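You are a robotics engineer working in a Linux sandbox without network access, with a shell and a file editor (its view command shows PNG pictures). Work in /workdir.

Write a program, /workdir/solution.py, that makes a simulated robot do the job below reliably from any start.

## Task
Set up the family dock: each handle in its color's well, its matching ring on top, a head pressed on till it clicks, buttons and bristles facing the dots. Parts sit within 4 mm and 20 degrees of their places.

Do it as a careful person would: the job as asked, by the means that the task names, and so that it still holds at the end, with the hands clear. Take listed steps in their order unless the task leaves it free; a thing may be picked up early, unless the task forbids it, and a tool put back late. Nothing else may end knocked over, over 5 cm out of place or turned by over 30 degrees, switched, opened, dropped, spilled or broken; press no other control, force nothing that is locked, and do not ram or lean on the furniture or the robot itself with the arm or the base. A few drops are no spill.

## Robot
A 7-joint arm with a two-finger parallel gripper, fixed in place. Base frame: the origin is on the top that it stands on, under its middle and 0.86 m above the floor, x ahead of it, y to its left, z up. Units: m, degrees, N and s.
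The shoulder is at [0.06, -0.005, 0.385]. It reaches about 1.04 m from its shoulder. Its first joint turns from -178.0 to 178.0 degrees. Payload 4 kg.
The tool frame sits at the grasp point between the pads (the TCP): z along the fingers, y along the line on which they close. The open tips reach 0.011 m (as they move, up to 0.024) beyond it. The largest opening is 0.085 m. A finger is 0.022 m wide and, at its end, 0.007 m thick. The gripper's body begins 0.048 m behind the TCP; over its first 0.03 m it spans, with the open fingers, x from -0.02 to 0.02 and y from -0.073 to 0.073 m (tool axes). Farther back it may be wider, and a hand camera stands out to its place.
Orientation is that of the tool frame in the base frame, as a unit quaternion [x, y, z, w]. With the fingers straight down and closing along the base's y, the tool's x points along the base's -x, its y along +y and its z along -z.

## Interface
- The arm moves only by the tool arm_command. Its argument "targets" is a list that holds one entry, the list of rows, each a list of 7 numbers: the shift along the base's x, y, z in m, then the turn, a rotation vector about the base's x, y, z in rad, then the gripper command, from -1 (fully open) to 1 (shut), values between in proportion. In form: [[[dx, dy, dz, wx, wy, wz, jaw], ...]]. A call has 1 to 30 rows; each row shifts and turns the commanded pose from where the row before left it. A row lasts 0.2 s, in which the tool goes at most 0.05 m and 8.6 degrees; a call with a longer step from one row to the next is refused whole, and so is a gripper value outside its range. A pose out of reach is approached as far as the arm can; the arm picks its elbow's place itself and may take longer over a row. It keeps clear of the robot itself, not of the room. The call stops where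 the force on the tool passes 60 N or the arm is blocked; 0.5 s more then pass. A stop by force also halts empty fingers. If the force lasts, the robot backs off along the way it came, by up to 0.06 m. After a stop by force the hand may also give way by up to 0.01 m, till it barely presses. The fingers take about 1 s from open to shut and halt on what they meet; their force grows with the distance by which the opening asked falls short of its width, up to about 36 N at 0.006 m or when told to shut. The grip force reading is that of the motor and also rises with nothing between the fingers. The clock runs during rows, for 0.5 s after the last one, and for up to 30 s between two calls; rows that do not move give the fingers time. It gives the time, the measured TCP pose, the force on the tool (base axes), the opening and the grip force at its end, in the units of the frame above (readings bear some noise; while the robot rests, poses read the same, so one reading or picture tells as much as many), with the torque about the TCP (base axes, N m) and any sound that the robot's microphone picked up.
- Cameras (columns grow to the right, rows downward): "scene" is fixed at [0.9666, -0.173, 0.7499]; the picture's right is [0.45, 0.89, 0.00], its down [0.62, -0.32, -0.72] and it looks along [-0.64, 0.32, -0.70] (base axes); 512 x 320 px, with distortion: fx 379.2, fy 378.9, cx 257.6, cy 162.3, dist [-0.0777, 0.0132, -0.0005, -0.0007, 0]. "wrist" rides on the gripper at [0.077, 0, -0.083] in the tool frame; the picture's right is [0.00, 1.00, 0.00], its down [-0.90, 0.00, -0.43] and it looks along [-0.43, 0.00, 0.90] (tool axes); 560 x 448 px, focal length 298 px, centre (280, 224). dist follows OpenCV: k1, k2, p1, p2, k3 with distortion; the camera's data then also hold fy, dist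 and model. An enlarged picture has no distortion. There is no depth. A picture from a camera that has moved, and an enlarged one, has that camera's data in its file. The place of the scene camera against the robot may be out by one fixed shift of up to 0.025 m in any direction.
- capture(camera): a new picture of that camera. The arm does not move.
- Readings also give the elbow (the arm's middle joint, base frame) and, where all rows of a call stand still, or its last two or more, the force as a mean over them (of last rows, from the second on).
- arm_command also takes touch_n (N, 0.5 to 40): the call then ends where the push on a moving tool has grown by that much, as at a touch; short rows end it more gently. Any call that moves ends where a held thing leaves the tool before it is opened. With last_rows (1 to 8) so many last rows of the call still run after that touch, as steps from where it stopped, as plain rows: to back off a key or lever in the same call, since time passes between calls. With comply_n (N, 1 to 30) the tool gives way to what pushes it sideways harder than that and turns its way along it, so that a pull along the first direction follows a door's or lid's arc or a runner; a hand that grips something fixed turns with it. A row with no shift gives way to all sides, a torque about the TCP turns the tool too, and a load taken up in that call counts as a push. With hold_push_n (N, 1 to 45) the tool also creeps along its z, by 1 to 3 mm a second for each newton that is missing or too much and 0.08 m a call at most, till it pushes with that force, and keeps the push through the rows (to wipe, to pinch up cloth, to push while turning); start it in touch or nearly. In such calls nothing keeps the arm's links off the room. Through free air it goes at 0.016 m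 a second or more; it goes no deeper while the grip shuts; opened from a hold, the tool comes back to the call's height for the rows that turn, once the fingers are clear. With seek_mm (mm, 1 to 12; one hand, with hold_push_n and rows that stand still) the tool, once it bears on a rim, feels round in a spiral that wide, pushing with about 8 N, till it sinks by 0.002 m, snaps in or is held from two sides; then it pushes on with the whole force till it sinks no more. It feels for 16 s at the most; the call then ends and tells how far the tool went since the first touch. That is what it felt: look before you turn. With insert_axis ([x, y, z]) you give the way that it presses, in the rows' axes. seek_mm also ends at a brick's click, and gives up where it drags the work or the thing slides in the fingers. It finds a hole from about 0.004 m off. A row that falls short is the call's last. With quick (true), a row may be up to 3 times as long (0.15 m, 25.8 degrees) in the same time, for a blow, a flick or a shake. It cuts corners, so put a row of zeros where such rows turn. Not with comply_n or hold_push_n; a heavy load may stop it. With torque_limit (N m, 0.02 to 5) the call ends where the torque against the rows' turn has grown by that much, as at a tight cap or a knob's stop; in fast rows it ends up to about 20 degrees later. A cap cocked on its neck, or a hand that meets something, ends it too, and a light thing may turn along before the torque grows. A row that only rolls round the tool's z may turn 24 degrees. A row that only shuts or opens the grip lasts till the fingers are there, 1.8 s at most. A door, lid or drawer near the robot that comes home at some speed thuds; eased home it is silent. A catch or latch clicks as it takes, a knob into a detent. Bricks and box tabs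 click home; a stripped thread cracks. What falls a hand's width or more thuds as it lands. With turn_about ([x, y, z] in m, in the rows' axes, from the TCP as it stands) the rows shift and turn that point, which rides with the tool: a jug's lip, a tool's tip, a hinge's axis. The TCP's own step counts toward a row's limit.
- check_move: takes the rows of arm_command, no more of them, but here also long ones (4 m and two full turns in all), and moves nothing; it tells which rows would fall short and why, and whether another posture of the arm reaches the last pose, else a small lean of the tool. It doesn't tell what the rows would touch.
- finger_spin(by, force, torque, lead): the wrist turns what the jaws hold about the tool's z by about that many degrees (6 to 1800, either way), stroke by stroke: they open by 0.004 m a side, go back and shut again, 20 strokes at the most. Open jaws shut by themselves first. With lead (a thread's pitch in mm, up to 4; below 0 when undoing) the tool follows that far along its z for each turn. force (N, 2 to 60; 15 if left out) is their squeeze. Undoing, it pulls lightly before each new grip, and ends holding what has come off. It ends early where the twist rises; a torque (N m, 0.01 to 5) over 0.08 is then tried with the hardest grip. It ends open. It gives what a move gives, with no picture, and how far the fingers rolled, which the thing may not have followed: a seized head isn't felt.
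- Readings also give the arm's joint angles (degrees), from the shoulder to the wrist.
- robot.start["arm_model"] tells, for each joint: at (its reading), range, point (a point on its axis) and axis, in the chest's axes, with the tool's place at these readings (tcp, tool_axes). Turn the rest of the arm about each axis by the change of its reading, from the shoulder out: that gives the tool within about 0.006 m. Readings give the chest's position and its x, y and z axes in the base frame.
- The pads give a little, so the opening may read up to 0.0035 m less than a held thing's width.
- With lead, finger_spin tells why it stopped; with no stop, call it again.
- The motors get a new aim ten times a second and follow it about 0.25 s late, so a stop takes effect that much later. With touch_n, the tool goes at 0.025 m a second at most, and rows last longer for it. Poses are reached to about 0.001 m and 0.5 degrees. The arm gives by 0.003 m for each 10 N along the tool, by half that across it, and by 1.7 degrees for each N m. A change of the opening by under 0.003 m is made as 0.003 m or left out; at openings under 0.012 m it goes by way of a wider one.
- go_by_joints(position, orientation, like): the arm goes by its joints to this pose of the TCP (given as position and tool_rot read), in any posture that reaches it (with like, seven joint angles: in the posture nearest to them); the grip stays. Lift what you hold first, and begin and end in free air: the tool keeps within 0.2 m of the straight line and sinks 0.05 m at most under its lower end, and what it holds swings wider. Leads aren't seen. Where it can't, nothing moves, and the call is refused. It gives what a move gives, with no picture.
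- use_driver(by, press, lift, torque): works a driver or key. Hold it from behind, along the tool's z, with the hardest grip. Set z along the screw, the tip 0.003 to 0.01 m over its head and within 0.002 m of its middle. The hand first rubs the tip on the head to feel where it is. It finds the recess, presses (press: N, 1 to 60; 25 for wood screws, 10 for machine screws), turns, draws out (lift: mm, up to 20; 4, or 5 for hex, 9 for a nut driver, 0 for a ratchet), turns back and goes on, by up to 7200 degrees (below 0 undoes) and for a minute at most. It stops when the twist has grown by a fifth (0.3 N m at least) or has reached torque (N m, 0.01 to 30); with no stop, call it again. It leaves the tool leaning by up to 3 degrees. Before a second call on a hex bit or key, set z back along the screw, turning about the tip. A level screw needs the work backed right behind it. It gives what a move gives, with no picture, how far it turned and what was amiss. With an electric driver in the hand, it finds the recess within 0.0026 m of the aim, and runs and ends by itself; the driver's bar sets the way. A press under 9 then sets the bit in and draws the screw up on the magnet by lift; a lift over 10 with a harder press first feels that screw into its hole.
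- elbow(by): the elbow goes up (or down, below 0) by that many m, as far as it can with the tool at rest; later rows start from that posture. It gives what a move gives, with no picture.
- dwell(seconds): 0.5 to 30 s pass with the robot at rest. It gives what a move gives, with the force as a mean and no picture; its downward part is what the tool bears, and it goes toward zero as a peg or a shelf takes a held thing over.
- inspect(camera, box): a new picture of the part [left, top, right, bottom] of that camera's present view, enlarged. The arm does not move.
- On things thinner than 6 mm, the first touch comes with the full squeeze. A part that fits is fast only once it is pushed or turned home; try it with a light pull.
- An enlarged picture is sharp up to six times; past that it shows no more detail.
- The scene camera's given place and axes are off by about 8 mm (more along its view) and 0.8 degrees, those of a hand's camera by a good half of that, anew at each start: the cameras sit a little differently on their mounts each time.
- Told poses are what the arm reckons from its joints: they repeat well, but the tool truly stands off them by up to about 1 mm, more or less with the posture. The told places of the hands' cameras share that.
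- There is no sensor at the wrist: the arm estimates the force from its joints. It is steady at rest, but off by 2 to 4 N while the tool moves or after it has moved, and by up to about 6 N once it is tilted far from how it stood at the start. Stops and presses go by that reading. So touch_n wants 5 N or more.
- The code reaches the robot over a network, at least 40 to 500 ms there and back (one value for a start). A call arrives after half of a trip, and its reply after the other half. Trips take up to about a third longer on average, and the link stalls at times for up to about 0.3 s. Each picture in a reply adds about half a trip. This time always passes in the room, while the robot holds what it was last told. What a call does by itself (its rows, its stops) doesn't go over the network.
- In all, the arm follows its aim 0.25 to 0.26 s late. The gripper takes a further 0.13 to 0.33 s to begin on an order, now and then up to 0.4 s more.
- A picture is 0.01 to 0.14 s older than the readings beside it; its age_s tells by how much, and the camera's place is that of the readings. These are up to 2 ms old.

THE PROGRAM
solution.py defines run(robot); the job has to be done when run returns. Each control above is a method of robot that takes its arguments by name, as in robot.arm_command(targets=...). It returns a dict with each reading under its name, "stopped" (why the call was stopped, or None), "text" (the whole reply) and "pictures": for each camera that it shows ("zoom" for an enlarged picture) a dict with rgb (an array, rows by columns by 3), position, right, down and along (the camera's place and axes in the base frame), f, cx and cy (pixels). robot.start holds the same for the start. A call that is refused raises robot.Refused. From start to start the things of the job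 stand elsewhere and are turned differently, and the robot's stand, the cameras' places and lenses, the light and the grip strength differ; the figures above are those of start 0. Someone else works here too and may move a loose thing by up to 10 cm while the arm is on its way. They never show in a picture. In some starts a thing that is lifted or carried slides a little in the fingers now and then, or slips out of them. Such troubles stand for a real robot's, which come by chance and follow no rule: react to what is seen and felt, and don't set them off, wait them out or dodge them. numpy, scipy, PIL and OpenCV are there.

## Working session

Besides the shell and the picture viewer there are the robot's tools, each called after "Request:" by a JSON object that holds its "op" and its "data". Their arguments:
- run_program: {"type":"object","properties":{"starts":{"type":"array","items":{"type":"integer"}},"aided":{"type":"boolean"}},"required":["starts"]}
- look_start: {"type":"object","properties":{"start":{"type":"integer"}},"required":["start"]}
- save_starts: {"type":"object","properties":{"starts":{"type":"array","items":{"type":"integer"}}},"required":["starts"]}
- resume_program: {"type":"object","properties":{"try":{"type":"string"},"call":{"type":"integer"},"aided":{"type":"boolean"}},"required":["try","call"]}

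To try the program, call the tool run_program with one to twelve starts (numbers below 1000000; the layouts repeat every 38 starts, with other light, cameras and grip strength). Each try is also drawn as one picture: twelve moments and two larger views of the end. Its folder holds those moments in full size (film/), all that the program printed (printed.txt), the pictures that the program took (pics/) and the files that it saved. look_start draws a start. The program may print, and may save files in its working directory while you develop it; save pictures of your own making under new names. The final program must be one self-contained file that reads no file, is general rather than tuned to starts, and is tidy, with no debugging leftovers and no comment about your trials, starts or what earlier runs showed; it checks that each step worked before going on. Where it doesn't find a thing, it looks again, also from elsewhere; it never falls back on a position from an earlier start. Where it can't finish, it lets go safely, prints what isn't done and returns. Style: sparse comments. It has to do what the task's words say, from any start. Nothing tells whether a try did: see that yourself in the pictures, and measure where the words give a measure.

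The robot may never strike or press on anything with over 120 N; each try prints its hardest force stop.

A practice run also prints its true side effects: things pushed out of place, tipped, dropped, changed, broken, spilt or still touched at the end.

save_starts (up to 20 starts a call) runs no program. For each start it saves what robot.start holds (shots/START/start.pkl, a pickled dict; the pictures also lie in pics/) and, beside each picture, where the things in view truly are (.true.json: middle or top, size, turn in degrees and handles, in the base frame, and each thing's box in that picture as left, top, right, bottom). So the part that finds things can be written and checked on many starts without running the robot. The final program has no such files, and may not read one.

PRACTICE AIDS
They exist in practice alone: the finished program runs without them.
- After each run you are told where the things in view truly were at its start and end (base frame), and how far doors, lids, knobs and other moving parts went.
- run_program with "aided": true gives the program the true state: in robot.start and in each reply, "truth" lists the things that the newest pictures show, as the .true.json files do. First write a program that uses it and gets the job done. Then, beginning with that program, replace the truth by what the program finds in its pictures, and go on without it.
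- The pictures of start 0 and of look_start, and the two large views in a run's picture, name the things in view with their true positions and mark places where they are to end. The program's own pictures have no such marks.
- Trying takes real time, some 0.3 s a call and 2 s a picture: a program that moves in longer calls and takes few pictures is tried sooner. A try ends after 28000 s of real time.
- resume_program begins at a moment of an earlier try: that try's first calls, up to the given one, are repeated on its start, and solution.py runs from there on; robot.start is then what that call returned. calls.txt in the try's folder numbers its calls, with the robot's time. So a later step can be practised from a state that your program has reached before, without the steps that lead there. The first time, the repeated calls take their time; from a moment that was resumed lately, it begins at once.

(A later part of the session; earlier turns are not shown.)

```bash
cd /workdir; cat src/e_job.py
```

```text
# ---------------------------------------------------------------- the job

KINDS = list(PROFILES)
LEAST_QUALITY = {'handle': 0.5, 'ring': 0.6, 'head': 0.55}
# Heights over its seat at which a part may first touch, and under which it has gone in; the touch's force.
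ENTRIES = {'handle': (22, 12, 10), 'ring': (26, 3.5, 8), 'head': (18, 16, 6)}
NUDGES = np.array([(0, 0), (1.6, 0), (-1.6, 0), (0, 1.4), (0, -1.4), (3.2, 0), (-3.2, 0), (1.6, 1.4), (-1.6, -1.4),
                   (1.6, -1.4), (-1.6, 1.4)]) @ [X, Y]
# Views of the dock as yaw, pitch and distance; places of the camera with yaw and pitch for finding parts.
DOCK_VIEWS = [(-90, 0, 280), (-25, 15, 330), (50, 0, 280), (130, 10, 330), (-90, -10, 340)]
LOOKOUTS = [((0, -50, 420), -90, 10), ((-170, -50, 420), -90, 10), ((190, -50, 420), -90, 10),
            ((-140, 150, 400), 90, 15), ((120, 150, 400), 90, 15), ((-140, -230, 400), -90, 15),
            ((140, -230, 400), -90, 15), ((-290, 60, 380), 150, 20), ((330, 20, 380), 0, 15),
            ((0, 110, 360), 0, 20), ((-60, -130, 330), 0, 10), ((330, -180, 400), -60, 20)]
FLAWS = (None, 'is not all the way down', 'does not face its dot', 'does not show its face', 'is not in its seat')
TOO_HIGH, TURNED, UNFACED, MISSING = FLAWS[1:]
SPOTS = np.array([(x, y, 0.0) for y in (-160, -225) for x in (60, 0, 120, -60, 180, -120, 240)])


class Job:
    def __init__(self, robot):
        self.robot = robot
        self.arm = Arm(robot)
        self.eye = Eye(robot, self.arm)
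        self.board = self.colours = None
        self.parts = [Part(kind, 'white' if kind == 'head' else colour) for kind in KINDS for colour in HUES]
        self.held = self.hold = self.grasp = self.girth = None
        self.tries, self.failures = collections.Counter(), collections.Counter()

    def placed(self, *without):
        return [part for part in self.parts if part.pose and part is not self.held and part not in without]

    def stack(self, well):
        return [part for part in self.parts if part.well == well]

    def room(self, *without):
        return Room(self.board, self.placed(*without))

    def seat(self, kind, well):
        return self.board @ Pose([*WELLS[well, :2], SEATS[kind]])

    def free_spots(self, part):
        return [spot for spot in self.board @ SPOTS
                if all(other.distance_to(spot) > 50 + part.length / 3 for other in self.placed(part))][:3]

    # Moving and looking

    def go(self, goal):
        """Travels with the hand and what it holds above everything else."""
        top = max([170] + [part.ends(part.pose)[:, 2].max() for part in self.placed()])
        turns = [Pose([0, 0, 0], pose.R) for pose in (self.arm.aim, goal)]
        lows = [(tool @ hand_points(40, 0))[:, 2].min() for tool in turns]
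        lows += [self.held.lowest(tool @ self.hold) - self.held.length / 6 for tool in turns if self.held]
        self.arm.travel(goal, top - min(lows) + 22)

    def look_from(self, point, yaw, pitch, distance=0):
        """Takes the camera to the point on the board, or to that distance from it; tells whether it could."""
        room = self.room()
        for swivel in (0, 20, -20, 45, -45):
            R = self.board.R @ downward(yaw + swivel, pitch)
            tool = within_reach(self.eye.vantage(self.board @ point, R, distance))
            if room.cost(tool, 60, 60) < 8:
                self.arm.opening = 60
                try:
                    self.go(tool)
                    return True
                except (Trouble, self.robot.Refused) as trouble:
                    print(f'A view was left out: {trouble}')
        return False

    def dock_guesses(self):
        yield spot_dock(View(self.robot.start['pictures']['scene']), SHOULDER, 850)
        for around_base in (30, 70, -10, -50, -85):
            self.go(Pose(SHOULDER + turn(Z, around_base) @ [370, 0, 10], downward(around_base, 30)))
            view = self.eye.glance()
            yield spot_dock(view, view.cast(view.size / 2, DOCK_TOP), 400)

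    def find_dock(self):
        """Finds the dock and its colours, and how the camera sits on the hand."""
        for guess in filter(None, self.dock_guesses()):
            self.board = guess
            if not self.look_from(*LOOKOUTS[0]):
                continue
            self.board = spot_dock(self.eye.glance(), guess @ WELLS.mean(0), 200)
            views = [self.dock_view() for way in DOCK_VIEWS if self.board and self.look_from(WELLS.mean(0), *way)]
            if len(views) > 2:
                slack = np.r_[30, 30, 1, 1e-3, 1e-3, 5, 6, 6, 6, 0.6, 0.6, 0.6]
                self.board, fix, share = fit_dock(views, self.board, slack, (18, 18, 2, 1.2, 0.8))
                if share > 0.7:
                    self.eye.fix, self.colours = fix, well_colours(views, self.board)
                    return
        raise Trouble('the dock was not found')

    def dock_view(self):
        return self.eye.zoom(self.board @ np.r_[WELLS, DOTS], 22)

    def follow_dock(self, view):
        """Takes up any creep of the board that the view shows."""
        board = track_dock(view, self.board) or self.board
        for part in self.placed():
            if part.well is not None:
                part.pose = board @ self.board.inv() @ part.pose
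        self.board = board

    def observe(self, part, guess):
        """Takes a close look at the guess and notes the part's pose; tells whether it is there."""
        view = self.eye.zoom(part.ends(guess), 22)
        pose, quality = identify(part, guess, view, self.board)
        found = quality > LEAST_QUALITY[part.kind]
        stayed = found and part.pose and np.abs(part.ends(pose) - part.ends(part.pose)).max() < 6
        if found and not stayed and part.kind == 'head':
            found = shows_tufts(pose, view) and not self.is_another(part, pose, view)
        if not found:
            part.forget()
            return False
        faced = part.kind != 'ring' and facing(part, pose, view)
        if not faced and stayed and part.faced:
            faced = Pose(pose.p, swing(part.pose.axis, pose.axis) @ part.pose.R)
        part.pose, part.faced = faced or pose, bool(faced)
        return True

    def is_another(self, part, pose, view):
        """Whether what looks like a head there may be a part that is known already."""
        if part.kind != 'head':
            return False
        others, centre = self.placed(part), pose @ (part.length / 2 * Z)
        return (any(view.apart(centre, other.centre) < 12 for other in others if other.kind == 'head')
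                or overlap(part, pose, others, view) > 0.7)

    def guesses(self, part, view):
        """Where the part may be in the view, those on or near the board first."""
        ranked = []
        for score, pose in sightings(part, view, self.board):
            x, y, _ = self.board.inv() @ pose @ (part.length / 2 * Z)
            if -370 < y < 240 and abs(x) < 560:
                ranked.append((score - 0.002 * np.hypot(max(abs(x) - 290, 0), max(abs(y) - 125, 0)), pose))
        ranked = sorted((entry for entry in ranked if entry[0] > 0.2), key=lambda entry: -entry[0])
        yield from (pose for pose in distinct(ranked, 12 + part.length / 3) if not self.is_another(part, pose, view))

    def search(self, wanted, near=None):
        """Looks from one place after another till the wanted parts are found."""
        nearby = [] if near is None else [(self.board.inv() @ near * (X + Y), yaw, 0, 330) for yaw in (-90, 90)]
        for lookout in nearby + LOOKOUTS:
            missing = [part for part in wanted if not part.pose]
            if missing and self.look_from(*lookout):
                view, pools = self.eye.glance(), {}
                for part in missing:
                    pool = pools.setdefault(str(part), self.guesses(part, view))
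                    for guess in itertools.islice(pool, 3):
                        if self.observe(part, guess):
                            break

    def views_round(self, part, yaws):
        """Close views of an upright part from the given sides."""
        for yaw in yaws:
            if self.look_from(self.board.inv() @ part.centre, yaw, -15, 270):
                yield self.eye.zoom(part.ends(part.pose), 16)

    def find_face(self, part):
        """Goes round an upright part till its button or bristles show."""
        for view in self.views_round(part, (-90, 0, 90, 180, -45, 45, 135, -135)):
            faced = facing(part, upright_fit(part, part.pose, view)[0], view)
            if faced:
                part.pose, part.faced = Pose(part.pose.p, faced.R), True
                return
        raise Trouble(f'the face of the {part} does not show')

    # Handling

    def plan(self, part, well, like=None, without=()):
        """The grasp for putting the part into the well, or, with no well, for setting it aside."""
        here = self.room(part, *without)
        if well is None:
            there, endings = here, functools.partial(puttings, part, self.free_spots(part), self.board)
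        elif part.tilt < 15:
            there = self.room(part, *self.stack(well))
            endings = functools.partial(seatings, part, self.seat(part.kind, well))
        else:
            return NO_GRASP
        return plan_grasp(part, self.board, here, there, endings, like)

    def approach(self, part, well):
        """Hovers over the part and looks again, till the grasp fits what is there."""
        grasp = self.plan(part, well)
        for _ in range(5):
            if not grasp.tool:
                break
            hover = next(grasp.tool + h * Z for h in (75, 60, 45, 30) if strain(grasp.tool + h * Z) < np.inf)
            part.failed_grasps.append(grasp.tool)
            self.arm.opening = grasp.opening
            self.go(hover)
            if not self.observe(part, part.pose):
                raise Trouble(f'the {part} is no longer where it was')
            part.failed_grasps.pop()
            if well is not None and part.kind != 'ring' and part.tilt < 15 and not part.faced:
                self.find_face(part)
            grasp = self.plan(part, well, hover)
            if grasp.tool and is_over(self.arm.aim, grasp.tool, 15, 20):
                return grasp
        if part.well is None:
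            part.forget()
        raise Trouble(f'the hand cannot get at the {part}')

    def pick(self, part, well=None):
        arm, grasp = self.arm, self.approach(part, well)
        part.failed_grasps.append(grasp.tool)
        arm.opening = grasp.opening
        arm.move(Pose([*grasp.tool.p[:2], arm.aim.p[2]], grasp.tool.R))
        deeper = 4 * part.fallen
        above = arm.lower(grasp.tool.p[2] - deeper) - deeper
        if above > 2.5:
            raise Trouble(f'something is in the way at the {part}')
        if part.fallen:
            arm.move(Pose([*arm.aim.p[:2], arm.pose.p[2] + 1], arm.aim.R))
        arm.grip(0)
        self.held, self.hold, self.grasp = part, gripped(part, grasp, arm.pose), grasp._replace(tool=arm.aim)
        self.girth, part.well = grasp.width, None
        self.check_grip(5 if part.fallen else 3.5)
        self.girth = arm.width
        arm.rise(32)
        self.check_grip()
        part.failed_grasps.clear()

    def check_grip(self, tolerance=2.5):
        if abs(self.arm.width - self.girth) > tolerance:
            raise Trouble(f'the {self.held} does not sit right in the fingers')

    def measure_hold(self):
        """Looks how the part sits in the fingers now."""
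        self.hold = in_hand(self.held, self.hold, self.eye.zoom(self.held.ends(self.arm.pose @ self.hold), 12))

    def release(self):
        arm = self.arm
        self.held = None
        arm.grip(self.grasp.opening)
        arm.move(arm.aim + -15 * arm.aim.axis, step=15)
        arm.rise(65)

    def set_down(self):
        """Puts the held part on a free spot: upright or flat if the grasp allows it."""
        part, arm, room = self.held, self.arm, self.room()
        spots = self.free_spots(part)
        tool = best_of(puttings(part, spots, self.board, self.hold), room, self.grasp)[1]
        if not tool:
            raise Trouble(f'there is no room for the {part}')
        self.go(tool + 45 * Z)
        self.measure_hold()
        tool = min((option[1] for option in puttings(part, spots, self.board, self.hold)), default=tool,
                   key=lambda option: np.linalg.norm(option.p - tool.p) + 3 * degrees_apart(option, tool))
        arm.move(Pose([*tool.p[:2], arm.aim.p[2]], tool.R))
        arm.lower(tool.p[2] - (0 if part.kind == 'ring' else 3), 8)
        pose = arm.pose @ self.hold
        self.release()
        part.pose = Pose([*pose.p[:2], self.board.p[2]], self.board.R) if part.kind == 'ring' else pose
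        part.faced, part.flaw = False, None
        self.observe(part, part.pose)

    def set_aside(self, part):
        if not self.plan(part, None).tool:
            loose = [other for other in self.placed(part) if other.well is None or len(self.stack(other.well)) == 1]
            near = sorted(loose, key=lambda other: other.distance_to(part.centre))
            blocker = next((other for other in near[:3] if self.plan(part, None, without=[other]).tool), None)
            if blocker:
                self.pick(blocker)
                self.set_down()
        self.pick(part)
        self.set_down()

    # Seating

    def sight_seat(self, kind, well):
        """The seat of the held part as the camera sees it from over the well."""
        tip = self.seat(kind, well).p + ENTRIES[kind][0] * Z
        view = self.eye.zoom(np.array([tip, tip - (22 if kind == 'handle' else 42) * Z]), 22)
        self.follow_dock(view)
        seat = self.seat(kind, well)
        if kind == 'handle':
            return seat
        handle, foot = self.stack(well)[0], self.seat('handle', well)
        top = handle.section(124.9, 144, 'white')
        pose, quality = fit(top, aligned(top, foot, view, 4)[1], view, np.r_[3, 3, [1e-3] * 4])
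        if quality > 0.7:
            return seat + (pose.p - foot.p)
        if upright_fit(handle.section(0, 118, handle.colour), foot, view)[1] < 0.25:
            handle.forget()
            raise Trouble(f'the {handle} is not in its well')
        return seat

    def insert(self, kind, tool):
        """Lowers the held part into place; where it stands on an edge, tries a little to the side."""
        arm, (entry, inside_below, touch) = self.arm, ENTRIES[kind]
        arm.move(Pose([*tool.p[:2], arm.aim.p[2]], tool.R))
        for nudge in NUDGES:
            goal = tool + nudge @ tool.R.T * (X + Y)
            arm.move(goal + (entry + 8) * Z)
            for _ in range(2):
                above = arm.lower(goal.p[2] - 14, touch) - 14
                if above < -12:
                    raise Trouble(f'the {self.held} meets nothing')
                if above < inside_below:
                    return
            arm.move(goal + (entry + 8) * Z)
            self.check_grip()
        raise Trouble(f'the {self.held} does not go in')

    def press(self, floor, most):
        """Pushes down step by step till it clicks, the force is reached or the tool is at the floor."""
        arm = self.arm
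        start, clicked = arm.force[2], False
        for _ in range(15):
            stop = arm.follow([arm.aim + -3 * Z])
            clicked = 'snap' in arm.heard
            if stop or clicked or arm.force[2] - start > most or arm.pose.p[2] < floor:
                break
        arm.move(Pose([*arm.aim.p[:2], arm.pose.p[2] + 1], arm.aim.R))
        return clicked

    def press_top(self, part):
        """Pushes a head home with the shut fingertips."""
        arm = self.arm
        top = np.r_[part.pose.p[:2], self.seat('head', part.well).p[2] + part.length]
        tool = Pose(top + tip_reach(0) * Z, downward(azimuth(arm.aim.R[:, 0])))
        self.go(tool + 25 * Z)
        arm.grip(0)
        arm.lower(tool.p[2] - 3, 8)
        self.press(tool.p[2] - 4, 48)
        arm.rise(25)
        arm.grip(40)

    def seating(self, well, like=None):
        """The tool's pose that seats the held part, turned much like the pose `like` if it can be."""
        options = seatings(self.held, self.seat(self.held.kind, well), self.hold)
        options = [(cost + (degrees_apart(tool, like) / 4 if like else 0), tool) for cost, tool in options]
        tool = best_of(options, self.room(*self.stack(well)), self.grasp)[1]
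        if not tool:
            raise Trouble(f'the {self.held} cannot be seated as it is held')
        return tool

    def install(self, part, well):
        kind = part.kind
        self.pick(part, well)
        self.go(self.seating(well) + (ENTRIES[kind][0] + 45) * Z)
        self.check_grip()
        self.measure_hold()
        R, seat = self.seating(well, self.arm.aim).R, self.sight_seat(kind, well)
        tool = Pose(seat.p - R @ self.hold.p, R)
        self.insert(kind, tool)
        clicked = kind != 'head' or self.press(tool.p[2] - 3, 40)
        self.release()
        part.pose, part.well = seat, well
        self.check(part)
        if kind == 'head' and part.pose and (not clicked or part.flaw == TOO_HIGH):
            self.press_top(part)
            self.check(part)
        if part.well is None or part.flaw:
            raise Trouble(f'the {part} {part.flaw or MISSING}')

    def judge(self, part, view):
        """What the view shows to be wrong with a seated part, or None, and the part's pose."""
        seat, covered = self.seat(part.kind, part.well), part is not self.stack(part.well)[-1]
        shown = part.section(0, 110 if covered else 118, part.colour) if part.kind == 'handle' else part
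        pose, quality = upright_fit(shown, seat, view)
        if quality < (0.25 if covered else 0.45):
            return MISSING, seat
        faced = pose if part.kind == 'ring' else facing(part, pose, view)
        if pose.p[2] > seat.p[2] + 4 and not covered:
            return TOO_HIGH, faced or pose
        if not faced or angle(faced.R[:, 1], seat.R[:, 1]) > 14:
            return TURNED if faced else UNFACED, faced or pose
        return None, Pose(seat.p, faced.R)

    def check(self, part):
        """Notes what is wrong with a seated part; a flaw counts only if no view shows the part right."""
        verdicts = []
        views = itertools.chain([self.eye.zoom(part.ends(part.pose), 16)], self.views_round(part, (-90, -50, -130)))
        for view in views:
            verdicts.append(self.judge(part, view))
            if not verdicts[-1][0]:
                break
        part.flaw, part.pose = min(reversed(verdicts), key=lambda verdict: FLAWS.index(verdict[0]))
        part.faced = part.kind != 'ring' and part.flaw in (None, TURNED)
        if part.flaw == MISSING:
            part.forget()

    # The order of things

    def clear_the_way(self):
        """Sets aside the rings that the handles would block once they are docked."""
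        docked = [Part('handle', colour, self.seat('handle', well)) for well, colour in enumerate(self.colours)]
        for ring in (part for part in self.placed() if part.kind == 'ring' and part.pose):
            room = Room(self.board, docked + [part for part in self.placed(ring) if part.kind != 'handle'])
            endings = functools.partial(puttings, ring, self.free_spots(ring), self.board)
            later = plan_grasp(ring, self.board, room, room, endings).cost
            for _ in range(3):
                if later < 15 or not ring.pose or self.plan(ring, None).cost >= later - 8:
                    break
                if self.attempt(self.set_aside, ring):
                    break

    def next_task(self):
        """The kind of part and the well to see to next, or None."""
        tasks = []
        for well in range(len(WELLS)):
            stack = self.stack(well)
            kinds = [part.kind for part in stack]
            redo = bool(stack and stack[-1].flaw and len(stack) < len(KINDS))
            if kinds == KINDS[:len(kinds)] and len(kinds) - redo < len(KINDS):
                tasks.append((KINDS[len(kinds) - redo], well))
        tasks = [task for task in tasks if self.tries[task] < 14]
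        return min(tasks, default=None, key=lambda task: (KINDS.index(task[0]), self.failures[task],
                                                          -task[1] if task[0] == 'head' else task[1]))

    def advance(self, kind, well):
        """Does the next thing that gets a part of that kind into the well."""
        fitting = [part for part in self.parts if part.kind == kind and part.well in (None, well)
                   and part.colour in ('white', self.colours[well])]
        if not any(part.pose for part in fitting):
            self.search(fitting)
        found = [part for part in fitting if part.pose]
        if not found:
            self.tries[kind, well] += 6
            raise Trouble(f'the {fitting[0]} was not found')
        # Those at the back and next to the dock go first, while there is the most room.
        found.sort(key=lambda part: self.board.inv() @ part.centre @ (X - 2 * Y))
        cost, part = min(((self.plan(part, well).cost, part) for part in found), key=lambda pair: max(pair[0], 25))
        stray = next((other for other in self.placed(part) if other.well is None
                      and other.distance_to(self.seat(kind, well).p) < other.radius + BORE_RADIUS), None)
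        if stray and kind == 'handle':
            self.set_aside(stray)
        elif cost < 25 or cost < self.plan(part, None).cost + 10:
            self.install(part, well)
        else:
            self.set_aside(part)

    def let_go(self):
        """Empties the hand without dropping anything, and draws it back."""
        arm, part = self.arm, self.held
        if not part:
            arm.rise(np.clip(300 - arm.aim.p[2], 0, 60))
            return
        carried = not is_over(arm.pose, self.grasp.tool, 5, 5)
        arm.grip(0)
        if arm.width < 2.5:
            self.release()
            for other in self.parts:
                if other is part or (carried and other.well is None):
                    other.forget()
        elif not carried:
            arm.lower(self.grasp.tool.p[2], 8)
            self.release()
        else:
            self.measure_hold()
            self.set_down()

    def attempt(self, action, *arguments):
        """Runs the action and tells whether it worked; if not, frees the hand and looks for what went astray."""
        known = self.placed()
        try:
            action(*arguments)
            return True
        except (Trouble, self.robot.Refused) as trouble:
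            print(f'Trouble: {trouble}')
        place = self.arm.pose.p
        for _ in range(4):
            try:
                self.let_go()
                break
            except (Trouble, self.robot.Refused) as trouble:
                print(f'Trouble in letting go: {trouble}')
        else:
            if self.held:
                self.held.forget()
                self.arm.lower(self.board.p[2], 8)
                self.release()
        self.search(known, place)
        return False

    def review(self):
        """Looks the whole dock over from the front."""
        front = (WELLS.mean(0) + 80 * Z, -90, -15, 330)
        if not self.look_from(*front):
            return
        self.follow_dock(self.dock_view())
        for part in self.placed():
            shows = part.well is not None and (part.kind != 'ring' or part is self.stack(part.well)[-1])
            if shows and self.look_from(*front):
                self.check(part)

    def work(self):
        self.find_dock()
        self.search(self.parts)
        self.clear_the_way()
        for _ in range(3):
            while task := self.next_task():
                self.tries[task] += 1
                self.failures[task] += not self.attempt(self.advance, *task)
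            self.attempt(self.review)
            if not self.next_task():
                break

    def report(self):
        open_points = [f'the {part} {part.flaw or MISSING}' for part in self.parts if part.well is None or part.flaw]
        print('Not done: ' + '; '.join(open_points) if open_points else 'The dock is set up.')


def run(robot):
    job = Job(robot)
    try:
        job.work()
    except (Trouble, robot.Refused) as trouble:
        print(f'Stopped: {trouble}')
    job.report()
```

```bash
cd /workdir; cat src/spy.py src/dev.py src/faults.py; cat tmp/sub.py tmp/ll.sh tmp/after.sh tmp/ds.py; ls runs | tail -30
```

```text
import pickle, time
np.set_printoptions(suppress=True, precision=1, linewidth=200)
LOG = []
TAG = ['']
class Spy:
    def __init__(s, robot):
        s.r = robot; s.start = robot.start; s.Refused = robot.Refused; s.n = 0; s.truth = {}; s.last = robot.start; s.fresh=[]
        s.note('start', {}, robot.start)
    def note(s, name, kw, rep):
        d = {k: v for k, v in rep.items() if k not in ('pictures', 'text')}
        d['pics'] = {c: {k: v for k, v in p.items() if k != 'rgb'} for c, p in rep.get('pictures', {}).items()}
        LOG.append((s.n, name, TAG[0], kw, d))
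        if 'position' in rep: s.last = rep
        if rep.get('pictures') and 'truth' in rep: s.fresh = rep['truth']
        if rep.get('stopped') or rep.get('heard'): say('   #', s.n, name, rep.get('stopped'), rep.get('heard', ''), rep.get('wrist_force'))
    def __getattr__(s, name):
        def call(**kw):
            s.n += 1
            rep = getattr(s.r, name)(**kw)
            s.note(name, kw, rep)
            return rep
        return call
TEXT = []
def say(*a):
    TEXT.append(' '.join(str(x) for x in a))
def dump():
    pickle.dump(LOG, open('log.pkl', 'wb')); open('log.txt', 'w').write('\n'.join(TEXT) + '\n')


# ---- development logging only
import time as _t, traceback as _tb
def _fmt(x):
    if isinstance(x, Pose): return f"P{(JOB[0].board.inv() @ x).p if JOB[0].board else x.p}"
    if isinstance(x, float): return f'{x:.2f}'
    if isinstance(x, tuple): return '(' + ' '.join(map(_fmt, x)) + ')'
    if isinstance(x, list): return f'[{len(x)}]'
    return str(x)
JOB = [None]; DEPTH = [0]
def _truth(part, near):
    name = {'handle': part.colour + ' brush', 'ring': part.colour + ' marker', 'head': 'brush head'}[part.kind]
    ts = [t for t in JOB[0].robot.fresh if name in t['name']]
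    return min(ts, key=lambda t: np.linalg.norm(np.array(t['centre']) * 1e3 - near), default=None)
def _cmp(part, pose):
    if pose is None: return 'none'
    B = JOB[0].board; c = pose @ (part.length / 2 * Z); t = _truth(part, c)
    s = f"c{B.inv() @ c} t{angle(pose.axis, Z):.0f} y{wrap(azimuth(pose.R[:, 0]) - azimuth(B.R[:, 0])):.0f}"
    if t: s += f" | true d{(np.array(t['centre']) * 1e3 - c) @ B.R} t{t['tilt']} y{wrap(t['yaw'] - azimuth(B.R[:, 0])):.0f}"
    return s
def _log(*a): say(JOB[0].robot.n, ' ' * DEPTH[0], *a)
def _wrapm(cls, name, after=None, quiet=False):
    f = getattr(cls, name)
    def g(self, *a, **k):
        if not quiet: _log(name, *map(_fmt, a)); TAG[0] = ' '.join([name, *[str(x) for x in a if isinstance(x, (Part, str))]])
        DEPTH[0] += 1
        try: r = f(self, *a, **k)
        except Exception as e:
            if not getattr(e, 'seen', 0): _log('!!', type(e).__name__, str(e)[:200]); e.seen = 1
            raise
        finally: DEPTH[0] -= 1
        if after: _log(' ', name, '->', after(self, r, *a))
        return r
    setattr(cls, name, g)
def _wrapf(name, after):
    f = globals()[name]
    def g(*a, **k):
        r = f(*a, **k); _log(name, after(r, *a)); return r
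    globals()[name] = g
_wrapf('identify', lambda r, part, guess, *a: f'{part} q{r[1]:.2f} {_cmp(part, r[0])}')
_wrapf('in_hand', lambda r, part, hold, view: f'{part} q{LASTQ[0]:.2f} d{r.p - hold.p} a{angle(r.axis, hold.axis):.1f}/{degrees_apart(r, hold):.0f} {_cmp(part, view.tool @ r)}')
_wrapf('track_dock', lambda r, view, board: r and (board.inv() @ r @ WELLS.mean(0) - WELLS.mean(0))[:2])
_wrapf('shows_tufts', lambda r, *a: r)
LASTQ = [0]
_wrapf('upright_fit', lambda r, part, guess, view: f'{part} q{r[1]:.2f} d{r[0].p - guess.p} {_cmp(part, r[0])}')
_wrapf('facing', lambda r, part, pose, view: r and round(wrap(azimuth(r.R[:, 0]) - azimuth(JOB[0].board.R[:, 0]))))
_fit = fit
def fit(part, *a, **k):
    r = _fit(part, *a, **k); LASTQ[0] = r[1]
    if part.shown[0] > 100: _log('top', f'q{r[1]:.2f}', _cmp(JOB[0].stack(int(np.argmin(np.linalg.norm(JOB[0].board @ WELLS - r[0].p, axis=1))))[0], r[0]))
    return r
for _n in ('search', 'find_face', 'set_down', 'set_aside', 'install', 'press_top', 'check', 'let_go', 'review', 'clear_the_way', 'approach', 'measure_hold', 'sight_seat'):
    _wrapm(Job, _n, quiet=_n in ('approach',), after=(lambda s, r, part, well: f"cost {r.cost:.0f} yaw {azimuth((s.board.inv() @ r.tool).R[:, 0]):.0f} lean {angle(r.tool.axis, -Z):.0f} open {r.opening} at {r.tool.inv() @ part.centre} q{s.arm.joints.round()}") if _n == 'approach' else None)
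_wrapm(Job, 'judge', lambda s, r, *a: r[0], quiet=True)
_wrapm(Job, 'find_dock', lambda s, r: f'{s.board.p} {azimuth(s.board.R[:, 0]):.1f} fix {s.eye.fix.p} {rotvec(s.eye.fix.R)} {s.colours}')
_wrapm(Job, 'press', lambda s, r, floor, most: f'{r} z{s.arm.pose.p[2] - floor - 3:.1f} ' + ' '.join(f"{d['position'][2] * 1e3 - floor - 3:.1f}:{d['wrist_force'][2]:.0f}" for n, name, tag, kw, d in LOG if tag == 'press' and n > PRESS[0] and 'position' in d) + (PRESS.__setitem__(0, s.robot.n) or ''))
PRESS = [0]
_wrapm(Arm, 'lower', lambda s, r, *a: f'{r:.1f} side {(s.pose.p - s.aim.p)[:2]} F{s.force} w{s.width:.1f}', quiet=True)
_wrapm(Arm, 'grip', lambda s, r, o: f'{o} w{s.width:.1f}', quiet=True)
_wrapm(Arm, 'unwind')
_say = say
def say(*a):
    if a and a[0] == '   #':
        if a[3] and 'changed by as much' in a[3] and not a[4]: return
        a = (a[1], '   #', str(a[3])[:90], *a[4:])
    _say(*a)
_Job = Job
class Job(_Job):
    def __init__(s, robot): JOB[0] = s; _Job.__init__(s, robot)
_run = run
def run(robot):
    t0 = _t.process_time()
    try: _run(Spy(robot))
    except Exception: say(_tb.format_exc()); raise
    finally: say('cpu', round(_t.process_time() - t0)); dump()


# ---- development only: lets parts fall on purpose to exercise the recoveries
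import random as _rnd
_F = dict(rng=None, armed=False, todo=None)
_go0, _rows0 = _Job.go, Arm._rows
def _go(self, goal):
    if _F['rng'] is None:
        _F['rng'] = _rnd.Random(int(abs(self.robot.start['pictures']['wrist']['rgb'].astype(int).sum())))
        _F['todo'] = {k: _F['rng'].randrange(4) for k in KINDS}
    if self.held and TAG[0].startswith('install'):
        _F['todo'][self.held.kind] -= 1
        _F['armed'] = _F['todo'][self.held.kind] == -1
        if _F['armed']: _log('FAULT', self.held)
    try: _go0(self, goal)
    finally: _F['armed'] = False
_follow0 = Arm.follow
def _follow(self, path, **o):
    if _F['armed']:
        _F['armed'] = False
        k = _F['rng'].randrange(len(path) // 4, len(path) - 1)
        _follow0(self, path[:k], **o)
        self.opening = self.width + 8
        _follow0(self, path[k:k + 1] * 2)
        self.opening = 0
        return 'the held thing left the tool (on purpose)'
    return _follow0(self, path, **o)
_Job.go, Arm.follow = _go, _follow
def sub(f, a, b, n=1):
    s = open(f).read()
    assert s.count(a) >= 1, (f, a)
    assert n != 1 or s.count(a) == 1, (f, a, s.count(a))
    open(f, 'w').write(s.replace(a, b))
def between(f, a, b, new):
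    s = open(f).read(); i = s.index(a); j = s.index(b, i)
    open(f, 'w').write(s[:i] + new + s[j:])
A, B, C, D, E = (f'/workdir/src/{n}.py' for n in ('a_base', 'b_arm', 'c_eye', 'd_plan', 'e_job'))
#!/bin/sh
# ll.sh run/start a b
awk -v a=$2 -v b=$3 '$1+0>=a && $1+0<=b' /workdir/runs/$(echo $1 | sed 's,/,_start,')/log.txt | grep -v -E "^[0-9]+ +(let_go|search \[|measure_hold|sight_seat|check )" | sed 's/  */ /g; s/\[ /[/g' | cut -c1-${4:-150}
#!/bin/sh
# after.sh run/start from count [regex]
awk -v a=$2 '$1+0>=a' /workdir/runs/$(echo $1 | sed 's,/,_start,')/log.txt | grep -E "${4:-identify|FAULT|!!|approach|in_hand|grip -> 0|set_|install|judge -> [a-z]|#}" | sed 's/  */ /g; s/\[ /[/g; s/ q\[.*//; s/identify/id/; s/| true//' | head -$3 | cut -c1-120
# dataset of zoom views of real-program runs, with fix + truth
from vis import *
import re
def views_of(run):
    txt=open(run+'/log.txt').read()
    m=re.search(r'find_dock -> \[(.*?)\] (\S+) fix \[(.*?)\] \[(.*?)\]',txt)
    f=lambda s: np.array(s.split(),float)
    board=Pose(f(m[1]),turn(Z,float(m[2]))); fix=Pose(f(m[3]),turn(f(m[4]),1))
    D=load(run); e0=[e for e in D if e['cam']=='wrist'][0]
    mount=tool_of(e0['last']).inv()@View(dict(e0['pic'],rgb=rgb(e0))).told
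    return board,[(e,(lambda e=e: mkview(e,fix,mount))) for e in D if e['cam']!='scene' and e['n']>0]
def part_of(t):
    n=t['name']
    if 'handle' in n: return Part('handle',n.split()[0])
    if 'marker' in n: return Part('ring',n.split()[0])
    if 'brush head' in n: return Part('head','white')
010_start8
011_start0
012_start12
012_start2
013_start0
013_start12
013_start15
013_start22
013_start26
013_start29
013_start31
013_start9
014_start0
014_start3
015_start0
015_start12
015_start22
015_start9
016_start1
016_start12
016_start29
016_start33
016_start4
016_start8
017_start41
017_start43
017_start46
017_start48
017_start51
017_start54
```

```bash
cd /workdir; cp -r src tmp/src_017; for s in 41 43 46 48 51 54; do echo "== $s"; grep -E "FAULT|!!" runs/017_start$s/log.txt | sed 's/  */ /g' | cut -c1-90 | awk '{k=$0; sub(/^[0-9]+ /,"",k); if (k!=p) print; p=k}' | head -14; tail -1 runs/017_start$s/printed.txt | cut -c1-200; done; ls runs/017_start51
```

```text
== 41
44 FAULT pink handle
47 !! Trouble the arm did not arrive (the held thing left the tool (on purpose))
259 FAULT purple ring
262 !! Trouble the arm did not arrive (the held thing left the tool (on purpose))
274 !! Trouble the hand cannot get at the purple ring
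363 FAULT white head
366 !! Trouble the arm did not arrive (the held thing left the tool (on purpose))
Not done: the purple ring is not in its seat; the white head is not in its seat
== 43
98 FAULT purple handle
101 !! Trouble the arm did not arrive (the held thing left the tool (on purpose))
166 !! Trouble there is no room for the purple handle
320 !! Trouble the pink ring does not sit right in the fingers
373 FAULT pink ring
376 !! Trouble the arm did not arrive (the held thing left the tool (on purpose))
453 !! Trouble the pink ring is no longer where it was
535 !! Trouble the pink handle is no longer where it was
575 !! Trouble the pink ring is no longer where it was
623 !! Trouble the hand cannot get at the pink ring
796 FAULT white head
799 !! Trouble the arm did not arrive (the held thing left the tool (on purpose))
Not done: the purple handle is not in its seat; the pink ring is not in its seat; the purple ring is not in its seat; the white head is not in its seat; the white head is not in its seat
== 46
96 FAULT purple handle
99 !! Trouble the arm did not arrive (the held thing left the tool (on purpose))
211 !! Trouble the purple handle is no longer where it was
253 FAULT pink ring
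256 !! Trouble the arm did not arrive (the held thing left the tool (on purpose))
323 !! Trouble the green ring is no longer where it was
368 !! Trouble the pink ring is no longer where it was
450 FAULT white head
453 !! Trouble the arm did not arrive (the held thing left the tool (on purpose))
544 !! Trouble the hand cannot get at the white head
733 !! Trouble the white head is no longer where it was
738 !! Trouble the hand cannot get at the white head
Not done: the white head is not in its seat
== 48
98 FAULT purple handle
101 !! Trouble the arm did not arrive (the held thing left the tool (on purpose))
145 !! Trouble the hand cannot get at the blue handle
Not done: the purple handle is not in its seat; the purple ring is not in its seat; the white head is not in its seat; the white head is not in its seat; the white head is not in its seat
== 51
126 FAULT pink ring
129 !! Trouble the arm did not arrive (the held thing left the tool (on purpose))
373 !! Trouble the pink handle is no longer where it was
398 !! Trouble the pink ring is no longer where it was
407 !! Trouble the pink handle is no longer where it was
445 !! Trouble the pink ring is no longer where it was
591 FAULT white head
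594 !! Trouble the arm did not arrive (the held thing left the tool (on purpose))
Not done: the pink ring is not in its seat; the white head does not face its dot; the white head is not in its seat
== 54
82 FAULT green handle
85 !! Trouble the arm did not arrive (the held thing left the tool (on purpose))
185 FAULT blue ring
188 !! Trouble the arm did not arrive (the held thing left the tool (on purpose))
213 !! Trouble the green ring is no longer where it was
244 !! Trouble the blue ring is no longer where it was
497 !! Trouble the face of the blue handle does not show
554 !! Trouble the blue handle is not all the way down
579 !! Trouble the blue ring is no longer where it was
705 !! Trouble the blue handle is no longer where it was
731 !! Trouble the blue ring is no longer where it was
808 !! Trouble the blue handle is no longer where it was
843 !! Trouble the face of the blue handle does not show
883 !! Trouble the blue handle is no longer where it was
Not done: the blue handle is not in its seat; the blue ring is not in its seat; the white head is not in its seat
calls.txt
film
film.png
log.pkl
log.txt
pics
printed.txt
solution.py
```

```bash
cd /workdir; tmp/ll.sh 017/43 140 185 170; cat tmp/tp7.py
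```

```text
141 identify white head q0.94 c[60.5 -159.9 37.5] t0 y0 | true d[0.2 -1.1 0.4] t0 y9
141 facing 8
144 identify purple handle q0.88 c[204. 45.6 25.5] t90 y99 | true d[-1. 0.4 -0.6] t91 y100
144 facing -84
144 approach -> cost 37 yaw 7 lean 15 open 43.0 at [0. 0. 16.5] q[62. 67. -33. 58. 46. 53. -47.]
146 lower -> 0.0 side [-0. 0.3] F[-1.1 1.1 0.1] w42.8
148 grip -> 0 w24.9
149 set_down
152 facing None
152 in_hand purple handle q0.88 d[-1.6 0.4 0.9] a0.1/0 c[-61.2 -160.1 57.3] t90 y-89 | true d[-0.3 -0.1 0.6] t91 y92
154 lower -> 0.9 side [-0. 0.] F[-0.1 1.2 4.4] w24.9
155 grip -> 43.0 w43.7
158 identify purple handle q0.93 c[-58.9 -157.2 13.5] t90 y-92 | true d[-1.3 -0.2 -0.6] t91 y97
158 facing -92
158 set_aside purple handle
161 identify purple handle q0.84 c[-58.7 -157.1 16.7] t87 y-59 | true d[-1.5 -0.4 -3.8] t91 y97
161 facing -40
161 approach -> cost 31 yaw -0 lean 0 open 43.0 at [15. 0. 13.3] q[46. 44. -26. 118. 42. 28. -59.]
163 lower -> -0.4 side [-0.1 0.2] F[-0.5 0.6 0.5] w43.7
165 grip -> 0 w25.2
166 set_down
166 !! Trouble there is no room for the purple handle
167 grip -> 0 w25.2
168 lower -> -0.1 side [-0.3 0.4] F[-0.7 0.4 1.1] w25.2
169 grip -> 43.0 w42.8
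171 set_aside purple handle
174 identify purple handle q0.83 c[-58.9 -156.6 16.2] t88 y-46 | true d[-1.3 -0.8 -4.3] t91 y95
174 facing -63
174 approach -> cost 31 yaw -0 lean 0 open 43.0 at [15. 0. 13.4] q[46. 44. -27. 118. 42. 28. -59.]
176 lower -> -1.0 side [0.4 0.7] F[-1.3 0.8 -0.1] w42.8
178 grip -> 0 w25.2
179 set_down
179 !! Trouble there is no room for the purple handle
180 grip -> 0 w25.2
181 lower -> -1.2 side [0.1 0.2] F[0.2 -0.1 0.1] w25.2
182 grip -> 43.0 w42.8
184 set_aside purple handle
import sys
exec(open('/workdir/tmp/tplan.py').read().split("if __name__")[0])
exec(open('/workdir/src/e_job.py').read())
kind=sys.argv[1]
for s in map(int,sys.argv[2:]):
    B,parts=layout(s); parts=parts[:8]
    J=Job.__new__(Job); J.board=B; J.held=None; J.parts=parts
    for i,q in enumerate(parts[:4]): q.pose=J.seat('handle',i); q.well=i
    p=parts[3] if kind=='handle' else parts[4]; p.well=None
    for xy,lev in (((-60,-160),0),((60,-160),0),((60,-45),12)):
        out=[]
        for yaw in range(0,360,45):
            R=turn(Z,yaw)@turn(Y,90); p.pose=B@Pose(np.array([*xy,lev+p.radius])-R[:,2]*p.length/2,R)
            g=J.plan(p,None)
            if not g.tool: out.append('--'); continue
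            hold=g.tool.inv()@p.pose; t=best_of(puttings(p,J.free_spots(p),B,hold),J.room(p),g)[1]
            out.append(f"{'UP' if (t@hold).axis[2]>.9 else 'lay'}{g.cost:.0f}")
        print(s,xy,*out)
```

```bash
cd /workdir; tmp/after.sh 017/51 591 30; echo; grep -n "FAULT" runs/017_start54/log.txt; tail -5 runs/017_start54/log.txt | cut -c1-150;  cat tmp/pics.py
```

```text
591 FAULT white head
594 # None thud [-0.2, 1.6, -0.7]
594 !! Trouble the arm did not arrive (the held thing left the tool (on purpose))
595 grip -> 0 w0.0
602 id white head q1.00 c[169.6 -65.6 49.5] t0 y-0  d[-0. -1.8 1.1] t0 y-0
603 id white head q1.00 c[234.7 -65.6 49.5] t0 y-0  d[-0.1 -2.2 1.1] t0 y-0
604 id white head q0.83 c[-2.1 -96.9 17.1] t75 y-152  d[1.6 1.4 0.4] t76 y-172
604 install white head 1
607 id white head q0.99 c[169.5 -66. 49.5] t0 y0  d[0.1 -1.4 1.1] t0 y-0
607 approach -> cost 4 yaw -62 lean 0 open 30.0 at [-0. -0. -7.]
610 grip -> 0 w14.7
614 in_hand white head q0.95 d[-0.2 -0.3 0.1] a0.1/0 c[-28.4 40.3 249.6] t0 y-0  d[0.6 -1.6 0. ] t0 y7
625 # None snap [-1.8, -1.0, 16.2]
630 set_aside white head
633 id white head q1.00 c[234.8 -67.8 49.5] t0 y-0  d[-0.2 -1.1 1.1] t0 y-0
633 approach -> cost 0 yaw -88 lean 0 open 30.0 at [0. 0. -7.]
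636 grip -> 0 w16.1
637 set_down
640 in_hand white head q0.89 d[-0. -0.3 -0.2] a0.0/0 c[120.2 -159.6 82.4] t0 y0  d[0.7 -1.5 0.2] t0 y-2
646 id white head q1.00 c[120.7 -160.3 37.5] t0 y0  d[0.2 -1.9 1.1] t0 y-2
646 install white head 2
649 id white head q0.99 c[120.6 -160.1 37.5] t0 y0  d[0.3 -2. 1.1] t0 y-2
649 approach -> cost 25 yaw -64 lean 0 open 30.0 at [-0. 0. -7.]
652 grip -> 0 w15.0
656 in_hand white head q1.00 d[-0. -0.2 0.4] a0.0/0 c[28. 39.6 249.1] t0 y8  d[1.3 -2.2 0.5] t0 y12
666 # None snap [-0.8, -0.2, 10.4]
677 judge -> is not all the way down
680 judge -> is not all the way down
695 judge -> does not show its face
704 judge -> does not face its dot

75:82   FAULT green handle
173:185   FAULT blue ring
769:1052   FAULT white head
1161   check white head
1162     upright_fit white head q1.00 d[-1.2 -0.2  0.3] c[ 27.   39.8 185.8] t0 y0 | true d[ 0.8 -1.2  0.3] t0 y7
1162     facing 8
1162      judge -> None
cpu 199
# pics.py cols scale run:n,n run:n ...
import sys
from data import *
ims=[];labs=[]
for a in sys.argv[3:]:
    r,ns=a.split(':'); D=load('/workdir/runs/'+r.replace('/','_start'))
    for n in ns.split(','):
        for e in D:
            if str(e['n'])==n and e['cam']!='scene': ims.append(rgb(e)); labs.append(f"{r} {n} {e['tag']}")
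sheet(ims,labs,cols=int(sys.argv[1]),scale=float(sys.argv[2]))
```

```bash
cd /workdir; tmp/ll.sh 017/51 630 900 140 | grep -v -E "lower|facing|grip|track|tufts" | head -70; echo; tmp/after.sh 017/54 1052 24
```

```text
630 upright_fit white head q0.99 d[0.9 0. 0.8] c[-26.9 40.3 186.3] t1 y-0 | true d[0.2 -1.5 0.3] t0 y8
630 judge -> None
630 set_aside white head
633 identify white head q1.00 c[234.8 -67.8 49.5] t0 y-0 | true d[-0.2 -1.1 1.1] t0 y-0
633 approach -> cost 0 yaw -88 lean 0 open 30.0 at [0. 0. -7.] q[27. 61. 24. 63. -24. 60. -92.]
637 set_down
640 in_hand white head q0.89 d[-0. -0.3 -0.2] a0.0/0 c[120.2 -159.6 82.4] t0 y0 | true d[0.7 -1.5 0.2] t0 y-2
646 identify white head q1.00 c[120.7 -160.3 37.5] t0 y0 | true d[0.2 -1.9 1.1] t0 y-2
646 install white head 2
649 identify white head q0.99 c[120.6 -160.1 37.5] t0 y0 | true d[0.3 -2. 1.1] t0 y-2
649 approach -> cost 25 yaw -64 lean 0 open 30.0 at [-0. 0. -7.] q[20. 48. 16. 96. -19. 38. -53.]
656 in_hand white head q1.00 d[-0. -0.2 0.4] a0.0/0 c[28. 39.6 249.1] t0 y8 | true d[1.3 -2.2 0.5] t0 y12
657 top q0.94 c[27.8 40.6 94. ] t0 y0 | true d[0.1 -0. 0.6] t0 y2
660 press 175.28 40
666 # None snap [-0.8, -0.2, 10.4]
667 press -> True z0.4 1.2:-1 15.8:-1 80.9:0 7.9:-2 6.2:-0 5.7:6 4.9:9 4.3:13 -0.3:10 0.4:-1
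671 upright_fit white head q0.99 d[-0.3 -0.4 0.6] c[27.8 39.8 186.1] t0 y-0 | true d[0.1 -2.2 0.5] t0 y14
671 judge -> None
671 review
677 upright_fit pink handle q0.86 d[-0.2 0.1 7.9] c[-84. 39.9 101.9] t0 y0 | true d[-0.1 0.6 -7.3] t0 y-1
677 judge -> is not all the way down
680 upright_fit pink handle q0.80 d[0.3 -1.4 8.5] c[-83.8 39.9 102.4] t1 y0 | true d[-0.3 0.5 -7.9] t0 y-1
680 judge -> is not all the way down
683 upright_fit pink handle q0.71 d[-1.6 1.5 -0.6] c[-86. 41.7 93.4] t0 y0 | true d[1.9 -1.3 1.1] t0 y-1
683 judge -> None
686 upright_fit blue handle q0.89 d[0.4 2.9 0.1] c[-27.8 42.1 94.1] t1 y-0 | true d[0.7 -2. 0.5] t0 y2
686 judge -> None
689 upright_fit green handle q0.97 d[-0.2 -0.3 0.7] c[27.4 39.7 94.7] t0 y-0 | true d[0.5 0.1 -0.1] t0 y4
689 judge -> None
692 upright_fit purple handle q0.93 d[-1.5 -1.5 -0.3] c[82.7 38.5 93.7] t0 y-0 | true d[0.2 0.9 0.9] t0 y3
692 judge -> None
695 upright_fit white head q0.95 d[-1. -0.1 -0.2] c[83. 39.7 185.3] t0 y0 | true d[0.9 -1.3 1.3] t0 y8
695 judge -> does not show its face
698 upright_fit white head q1.00 d[-0.8 -0.6 0.1] c[83.2 39.7 185.6] t0 y-0 | true d[0.7 -1.3 1. ] t0 y8
698 judge -> None
701 upright_fit white head q1.00 d[0.4 -0.1 0.5] c[-27.7 39.9 186. ] t0 y-0 | true d[0.5 -0.8 0.6] t0 y8
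701 judge -> None
704 upright_fit white head q1.00 d[-0.8 -0.2 0.1] c[27.2 39.7 185.6] t0 y0 | true d[0.6 -2. 1. ] t0 y14
704 judge -> does not face its dot
707 upright_fit white head q1.00 d[-0.3 -0.4 0.4] c[27.6 39.8 185.9] t0 y0 | true d[0.2 -2.1 0.7] t0 y14
707 judge -> does not face its dot
710 upright_fit white head q1.00 d[-0.5 -0.1 0.1] c[27.5 40. 185.6] t0 y-0 | true d[0.4 -2.3 1. ] t0 y14
710 judge -> does not face its dot
713 upright_fit white head q1.00 d[-0.6 -1.1 0.7] c[27.4 39.1 186.2] t0 y0 | true d[0.5 -1.3 0.4] t0 y14
713 judge -> does not face its dot

1052 FAULT white head
1055 # None thud, thud [-0.5, 2.1, -2.1]
1055 !! Trouble the arm did not arrive (the held thing left the tool (on purpose))
1056 grip -> 0 w0.0
1063 id blue handle q0.25 c[-18. 13.9 91.4] t29 y29  d[77.6 -174.2 -19.3] t0 y-15
1064 id blue handle q0.16 c[-38.6 15.8 29.3] t87 y161  d[98.2 -176.1 42.8] t0 y-15
1065 id blue handle q0.04 c[-66.8 81.1 13.6] t91 y42  d[126.4 -241.4 58.5] t0 y-15
1066 id blue ring q0.24 c[-29.1 19.8 48.1] t61 y166  d[87.7 -180.1 74. ] t0 y45
1067 id blue ring q0.54 c[278.8 -67. 33.9] t74 y-170  d[-220.3 -93.2 88.2] t0 y45
1068 id white head q1.00 c[169.7 -66.4 49.5] t0 y-0  d[0.1 -1.1 0.6] t0 y-0
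1069 id white head q1.00 c[234.6 -66.4 49.5] t0 y0  d[0.2 -1.2 0.6] t0 y-0
1070 id white head q0.99 c[92.3 -32.5 18.3] t94 y-132  d[0.6 0.2 1.8] t95 y47
1075 id blue handle q0.36 c[60.8 -179.4 26.5] t94 y-176  d[-1.3 19.1 45.6] t0 y-15
1076 id blue handle q0.30 c[64.3 -239.2 28.5] t88 y3  d[-4.7 78.9 43.6] t0 y-15
1077 id blue handle q0.93 c[60.1 -165.3 72. ] t0 y3  d[-0.5 5.1 0.1] t0 y-15
1078 id blue ring q0.19 c[51.1 -171.9 11.2] t90 y-87  d[7.5 11.6 110.9] t0 y45
1079 id blue ring q0.39 c[-35.2 20.8 41.6] t58 y-22  d[93.8 -181.1 80.5] t0 y45
1080 id blue ring q0.75 c[61.2 -317.5 11.4] t87 y95  d[-2.6 157.3 110.7] t0 y45
1080 install white head 0
1083 id white head q1.00 c[169.9 -66.5 49.5] t0 y-0  d[-0.1 -1. 0.6] t0 y-0
1083 approach -> cost 4 yaw -60 lean 0 open 30.0 at [-0. 0. -7.]
1086 grip -> 0 w15.1
1090 in_hand white head q0.90 d[-0.1 0.3 1.5] a0.1/0 c[-84.7 40.4 247.3] t0 y0  d[0.7 -1.3 1.8] t1 y1
1101 # None snap [-1.5, -0.6, 14.4]
```

```bash
cd /workdir/tmp; cat vis.py data.py | head -70; cat t25.py | head -30
```

```text
import sys,json,time,pickle,glob
sys.path.insert(0,'/workdir/tmp')
from data import *
import os
for n in ('a_base','b_arm','c_eye','d_plan'):
    exec(compile(open(f'/workdir/src/{n}.py').read(),n,'exec'))
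np.set_printoptions(suppress=True,precision=2,linewidth=200)
I=Pose([0,0,0])
def true_board(things):
    p=[t for t in things if 'handle' in t['name']][0]; R=turn(Z,p['yaw'])
    HP=dict(zip(HUES,[(-170,-45),(-170,50),(-235,50),(-235,-45)]))
    return Pose(np.array([*p['centre'][:2],0])*1e3-R@[*HP[p['name'].split()[0]],0],R)
def tool_of(rep): return Pose(1e3*np.array(rep['position']),Rotation.from_quat(rep['tool_rot']).as_matrix())
def mkview(e,fix,mount):
    return View(dict(e['pic'],rgb=rgb(e)),fix,mount,e['last']['gripper_width']*1e3)
def draw(view,pts,col=(255,0,0),im=None):
    im=(view.rgb*255).astype(np.uint8).copy() if im is None else im
    for u,v in view.project(pts): cv2.circle(im,(int(round(u*16)),int(round(v*16))),14,col,-1,cv2.LINE_AA,4)
    return im
import pickle,glob,numpy as np,cv2,os
def load(run):
    L=pickle.load(open(run+'/log.pkl','rb'))
    files=sorted(glob.glob(run+'/pics/*.png'),key=lambda f:(int(os.path.basename(f).split('_')[0]),f))
    out=[];k=0;last=None
    for n,name,tag,kw,d in L:
        if 'position' in d: last=d
        for cam in sorted(d['pics']):
            assert files[k].endswith(cam+'.png'),(files[k],cam)
            out.append(dict(n=n,tag=tag,cam=cam,src=kw.get('camera',cam),file=files[k],pic=d['pics'][cam],last=last,truth=d.get('truth',[]))); k+=1
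    return out
def rgb(e): return cv2.imread(e['file'])[...,::-1].copy()
def sheet(ims,labels,out='/workdir/tmp/m1.png',cols=3,scale=0.8):
    T=[]
    for im,l in zip(ims,labels):
        c=np.zeros((448,560,3),np.uint8); im=im[:448,:560]; c[:im.shape[0],:im.shape[1]]=im
        c=cv2.resize(c,None,fx=scale,fy=scale,interpolation=cv2.INTER_AREA); cv2.putText(c,l,(3,14),0,0.45,(0,0,0),3); cv2.putText(c,l,(3,14),0,0.45,(255,255,0),1); T.append(c)
    while len(T)%cols: T.append(0*T[0])
    cv2.imwrite(out,np.vstack([np.hstack(T[i:i+cols]) for i in range(0,len(T),cols)])[...,::-1])
if __name__=='__main__':
    import sys
    D=load(sys.argv[1]); ns=sys.argv[4:]
    E=[e for e in D if str(e['n']) in ns or any(not s.isdigit() and s in e['tag'] for s in ns)]
    sheet([rgb(e) for e in E],[f"{e['n']} {e['tag']}" for e in E],cols=int(sys.argv[2]),scale=float(sys.argv[3]))
from ds import *
import sys
np.set_printoptions(suppress=True,precision=1)
rng=np.random.default_rng(0)
for r in sys.argv[1:]:
    B,V=views_of('/workdir/runs/'+r); res=[]
    for e,mk in V:
        if e['cam']!='zoom' or not e['tag'].startswith(('search','install','set_aside','measure')): continue
        v=mk(); T=[t for t in e['truth'] if 'marker' in t['name']]
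        if not T: continue
        t=min(T,key=lambda t:np.linalg.norm(v.project(np.array(t['centre'])*1e3)-v.size/2)); c=np.array(t['centre'])*1e3
        if np.linalg.norm(v.project(c)-v.size/2)>60 or c[2]>30: continue
        p=part_of(t); g=Pose(c-p.length/2*Z+np.r_[rng.uniform(-2,2,2),0],B.R)
        pose,q=identify(p,g,v,B)
        d=np.linalg.norm(pose@(p.length/2*Z)-c) if pose else 99
        wrong=max(fit(Part('ring',k),pose,v,np.full(6,.01))[1] for k in HUES if k!=p.colour) if pose else 0
        res.append(f"{min(q,.99):.2f}"[1:]+(f'({e["n"]}:d{d:.0f})' if d>3 or q<.7 else '')+(f'[w{wrong:.2f} {e["n"]}]' if wrong>.3 else ''))
    print(r,*res)
```

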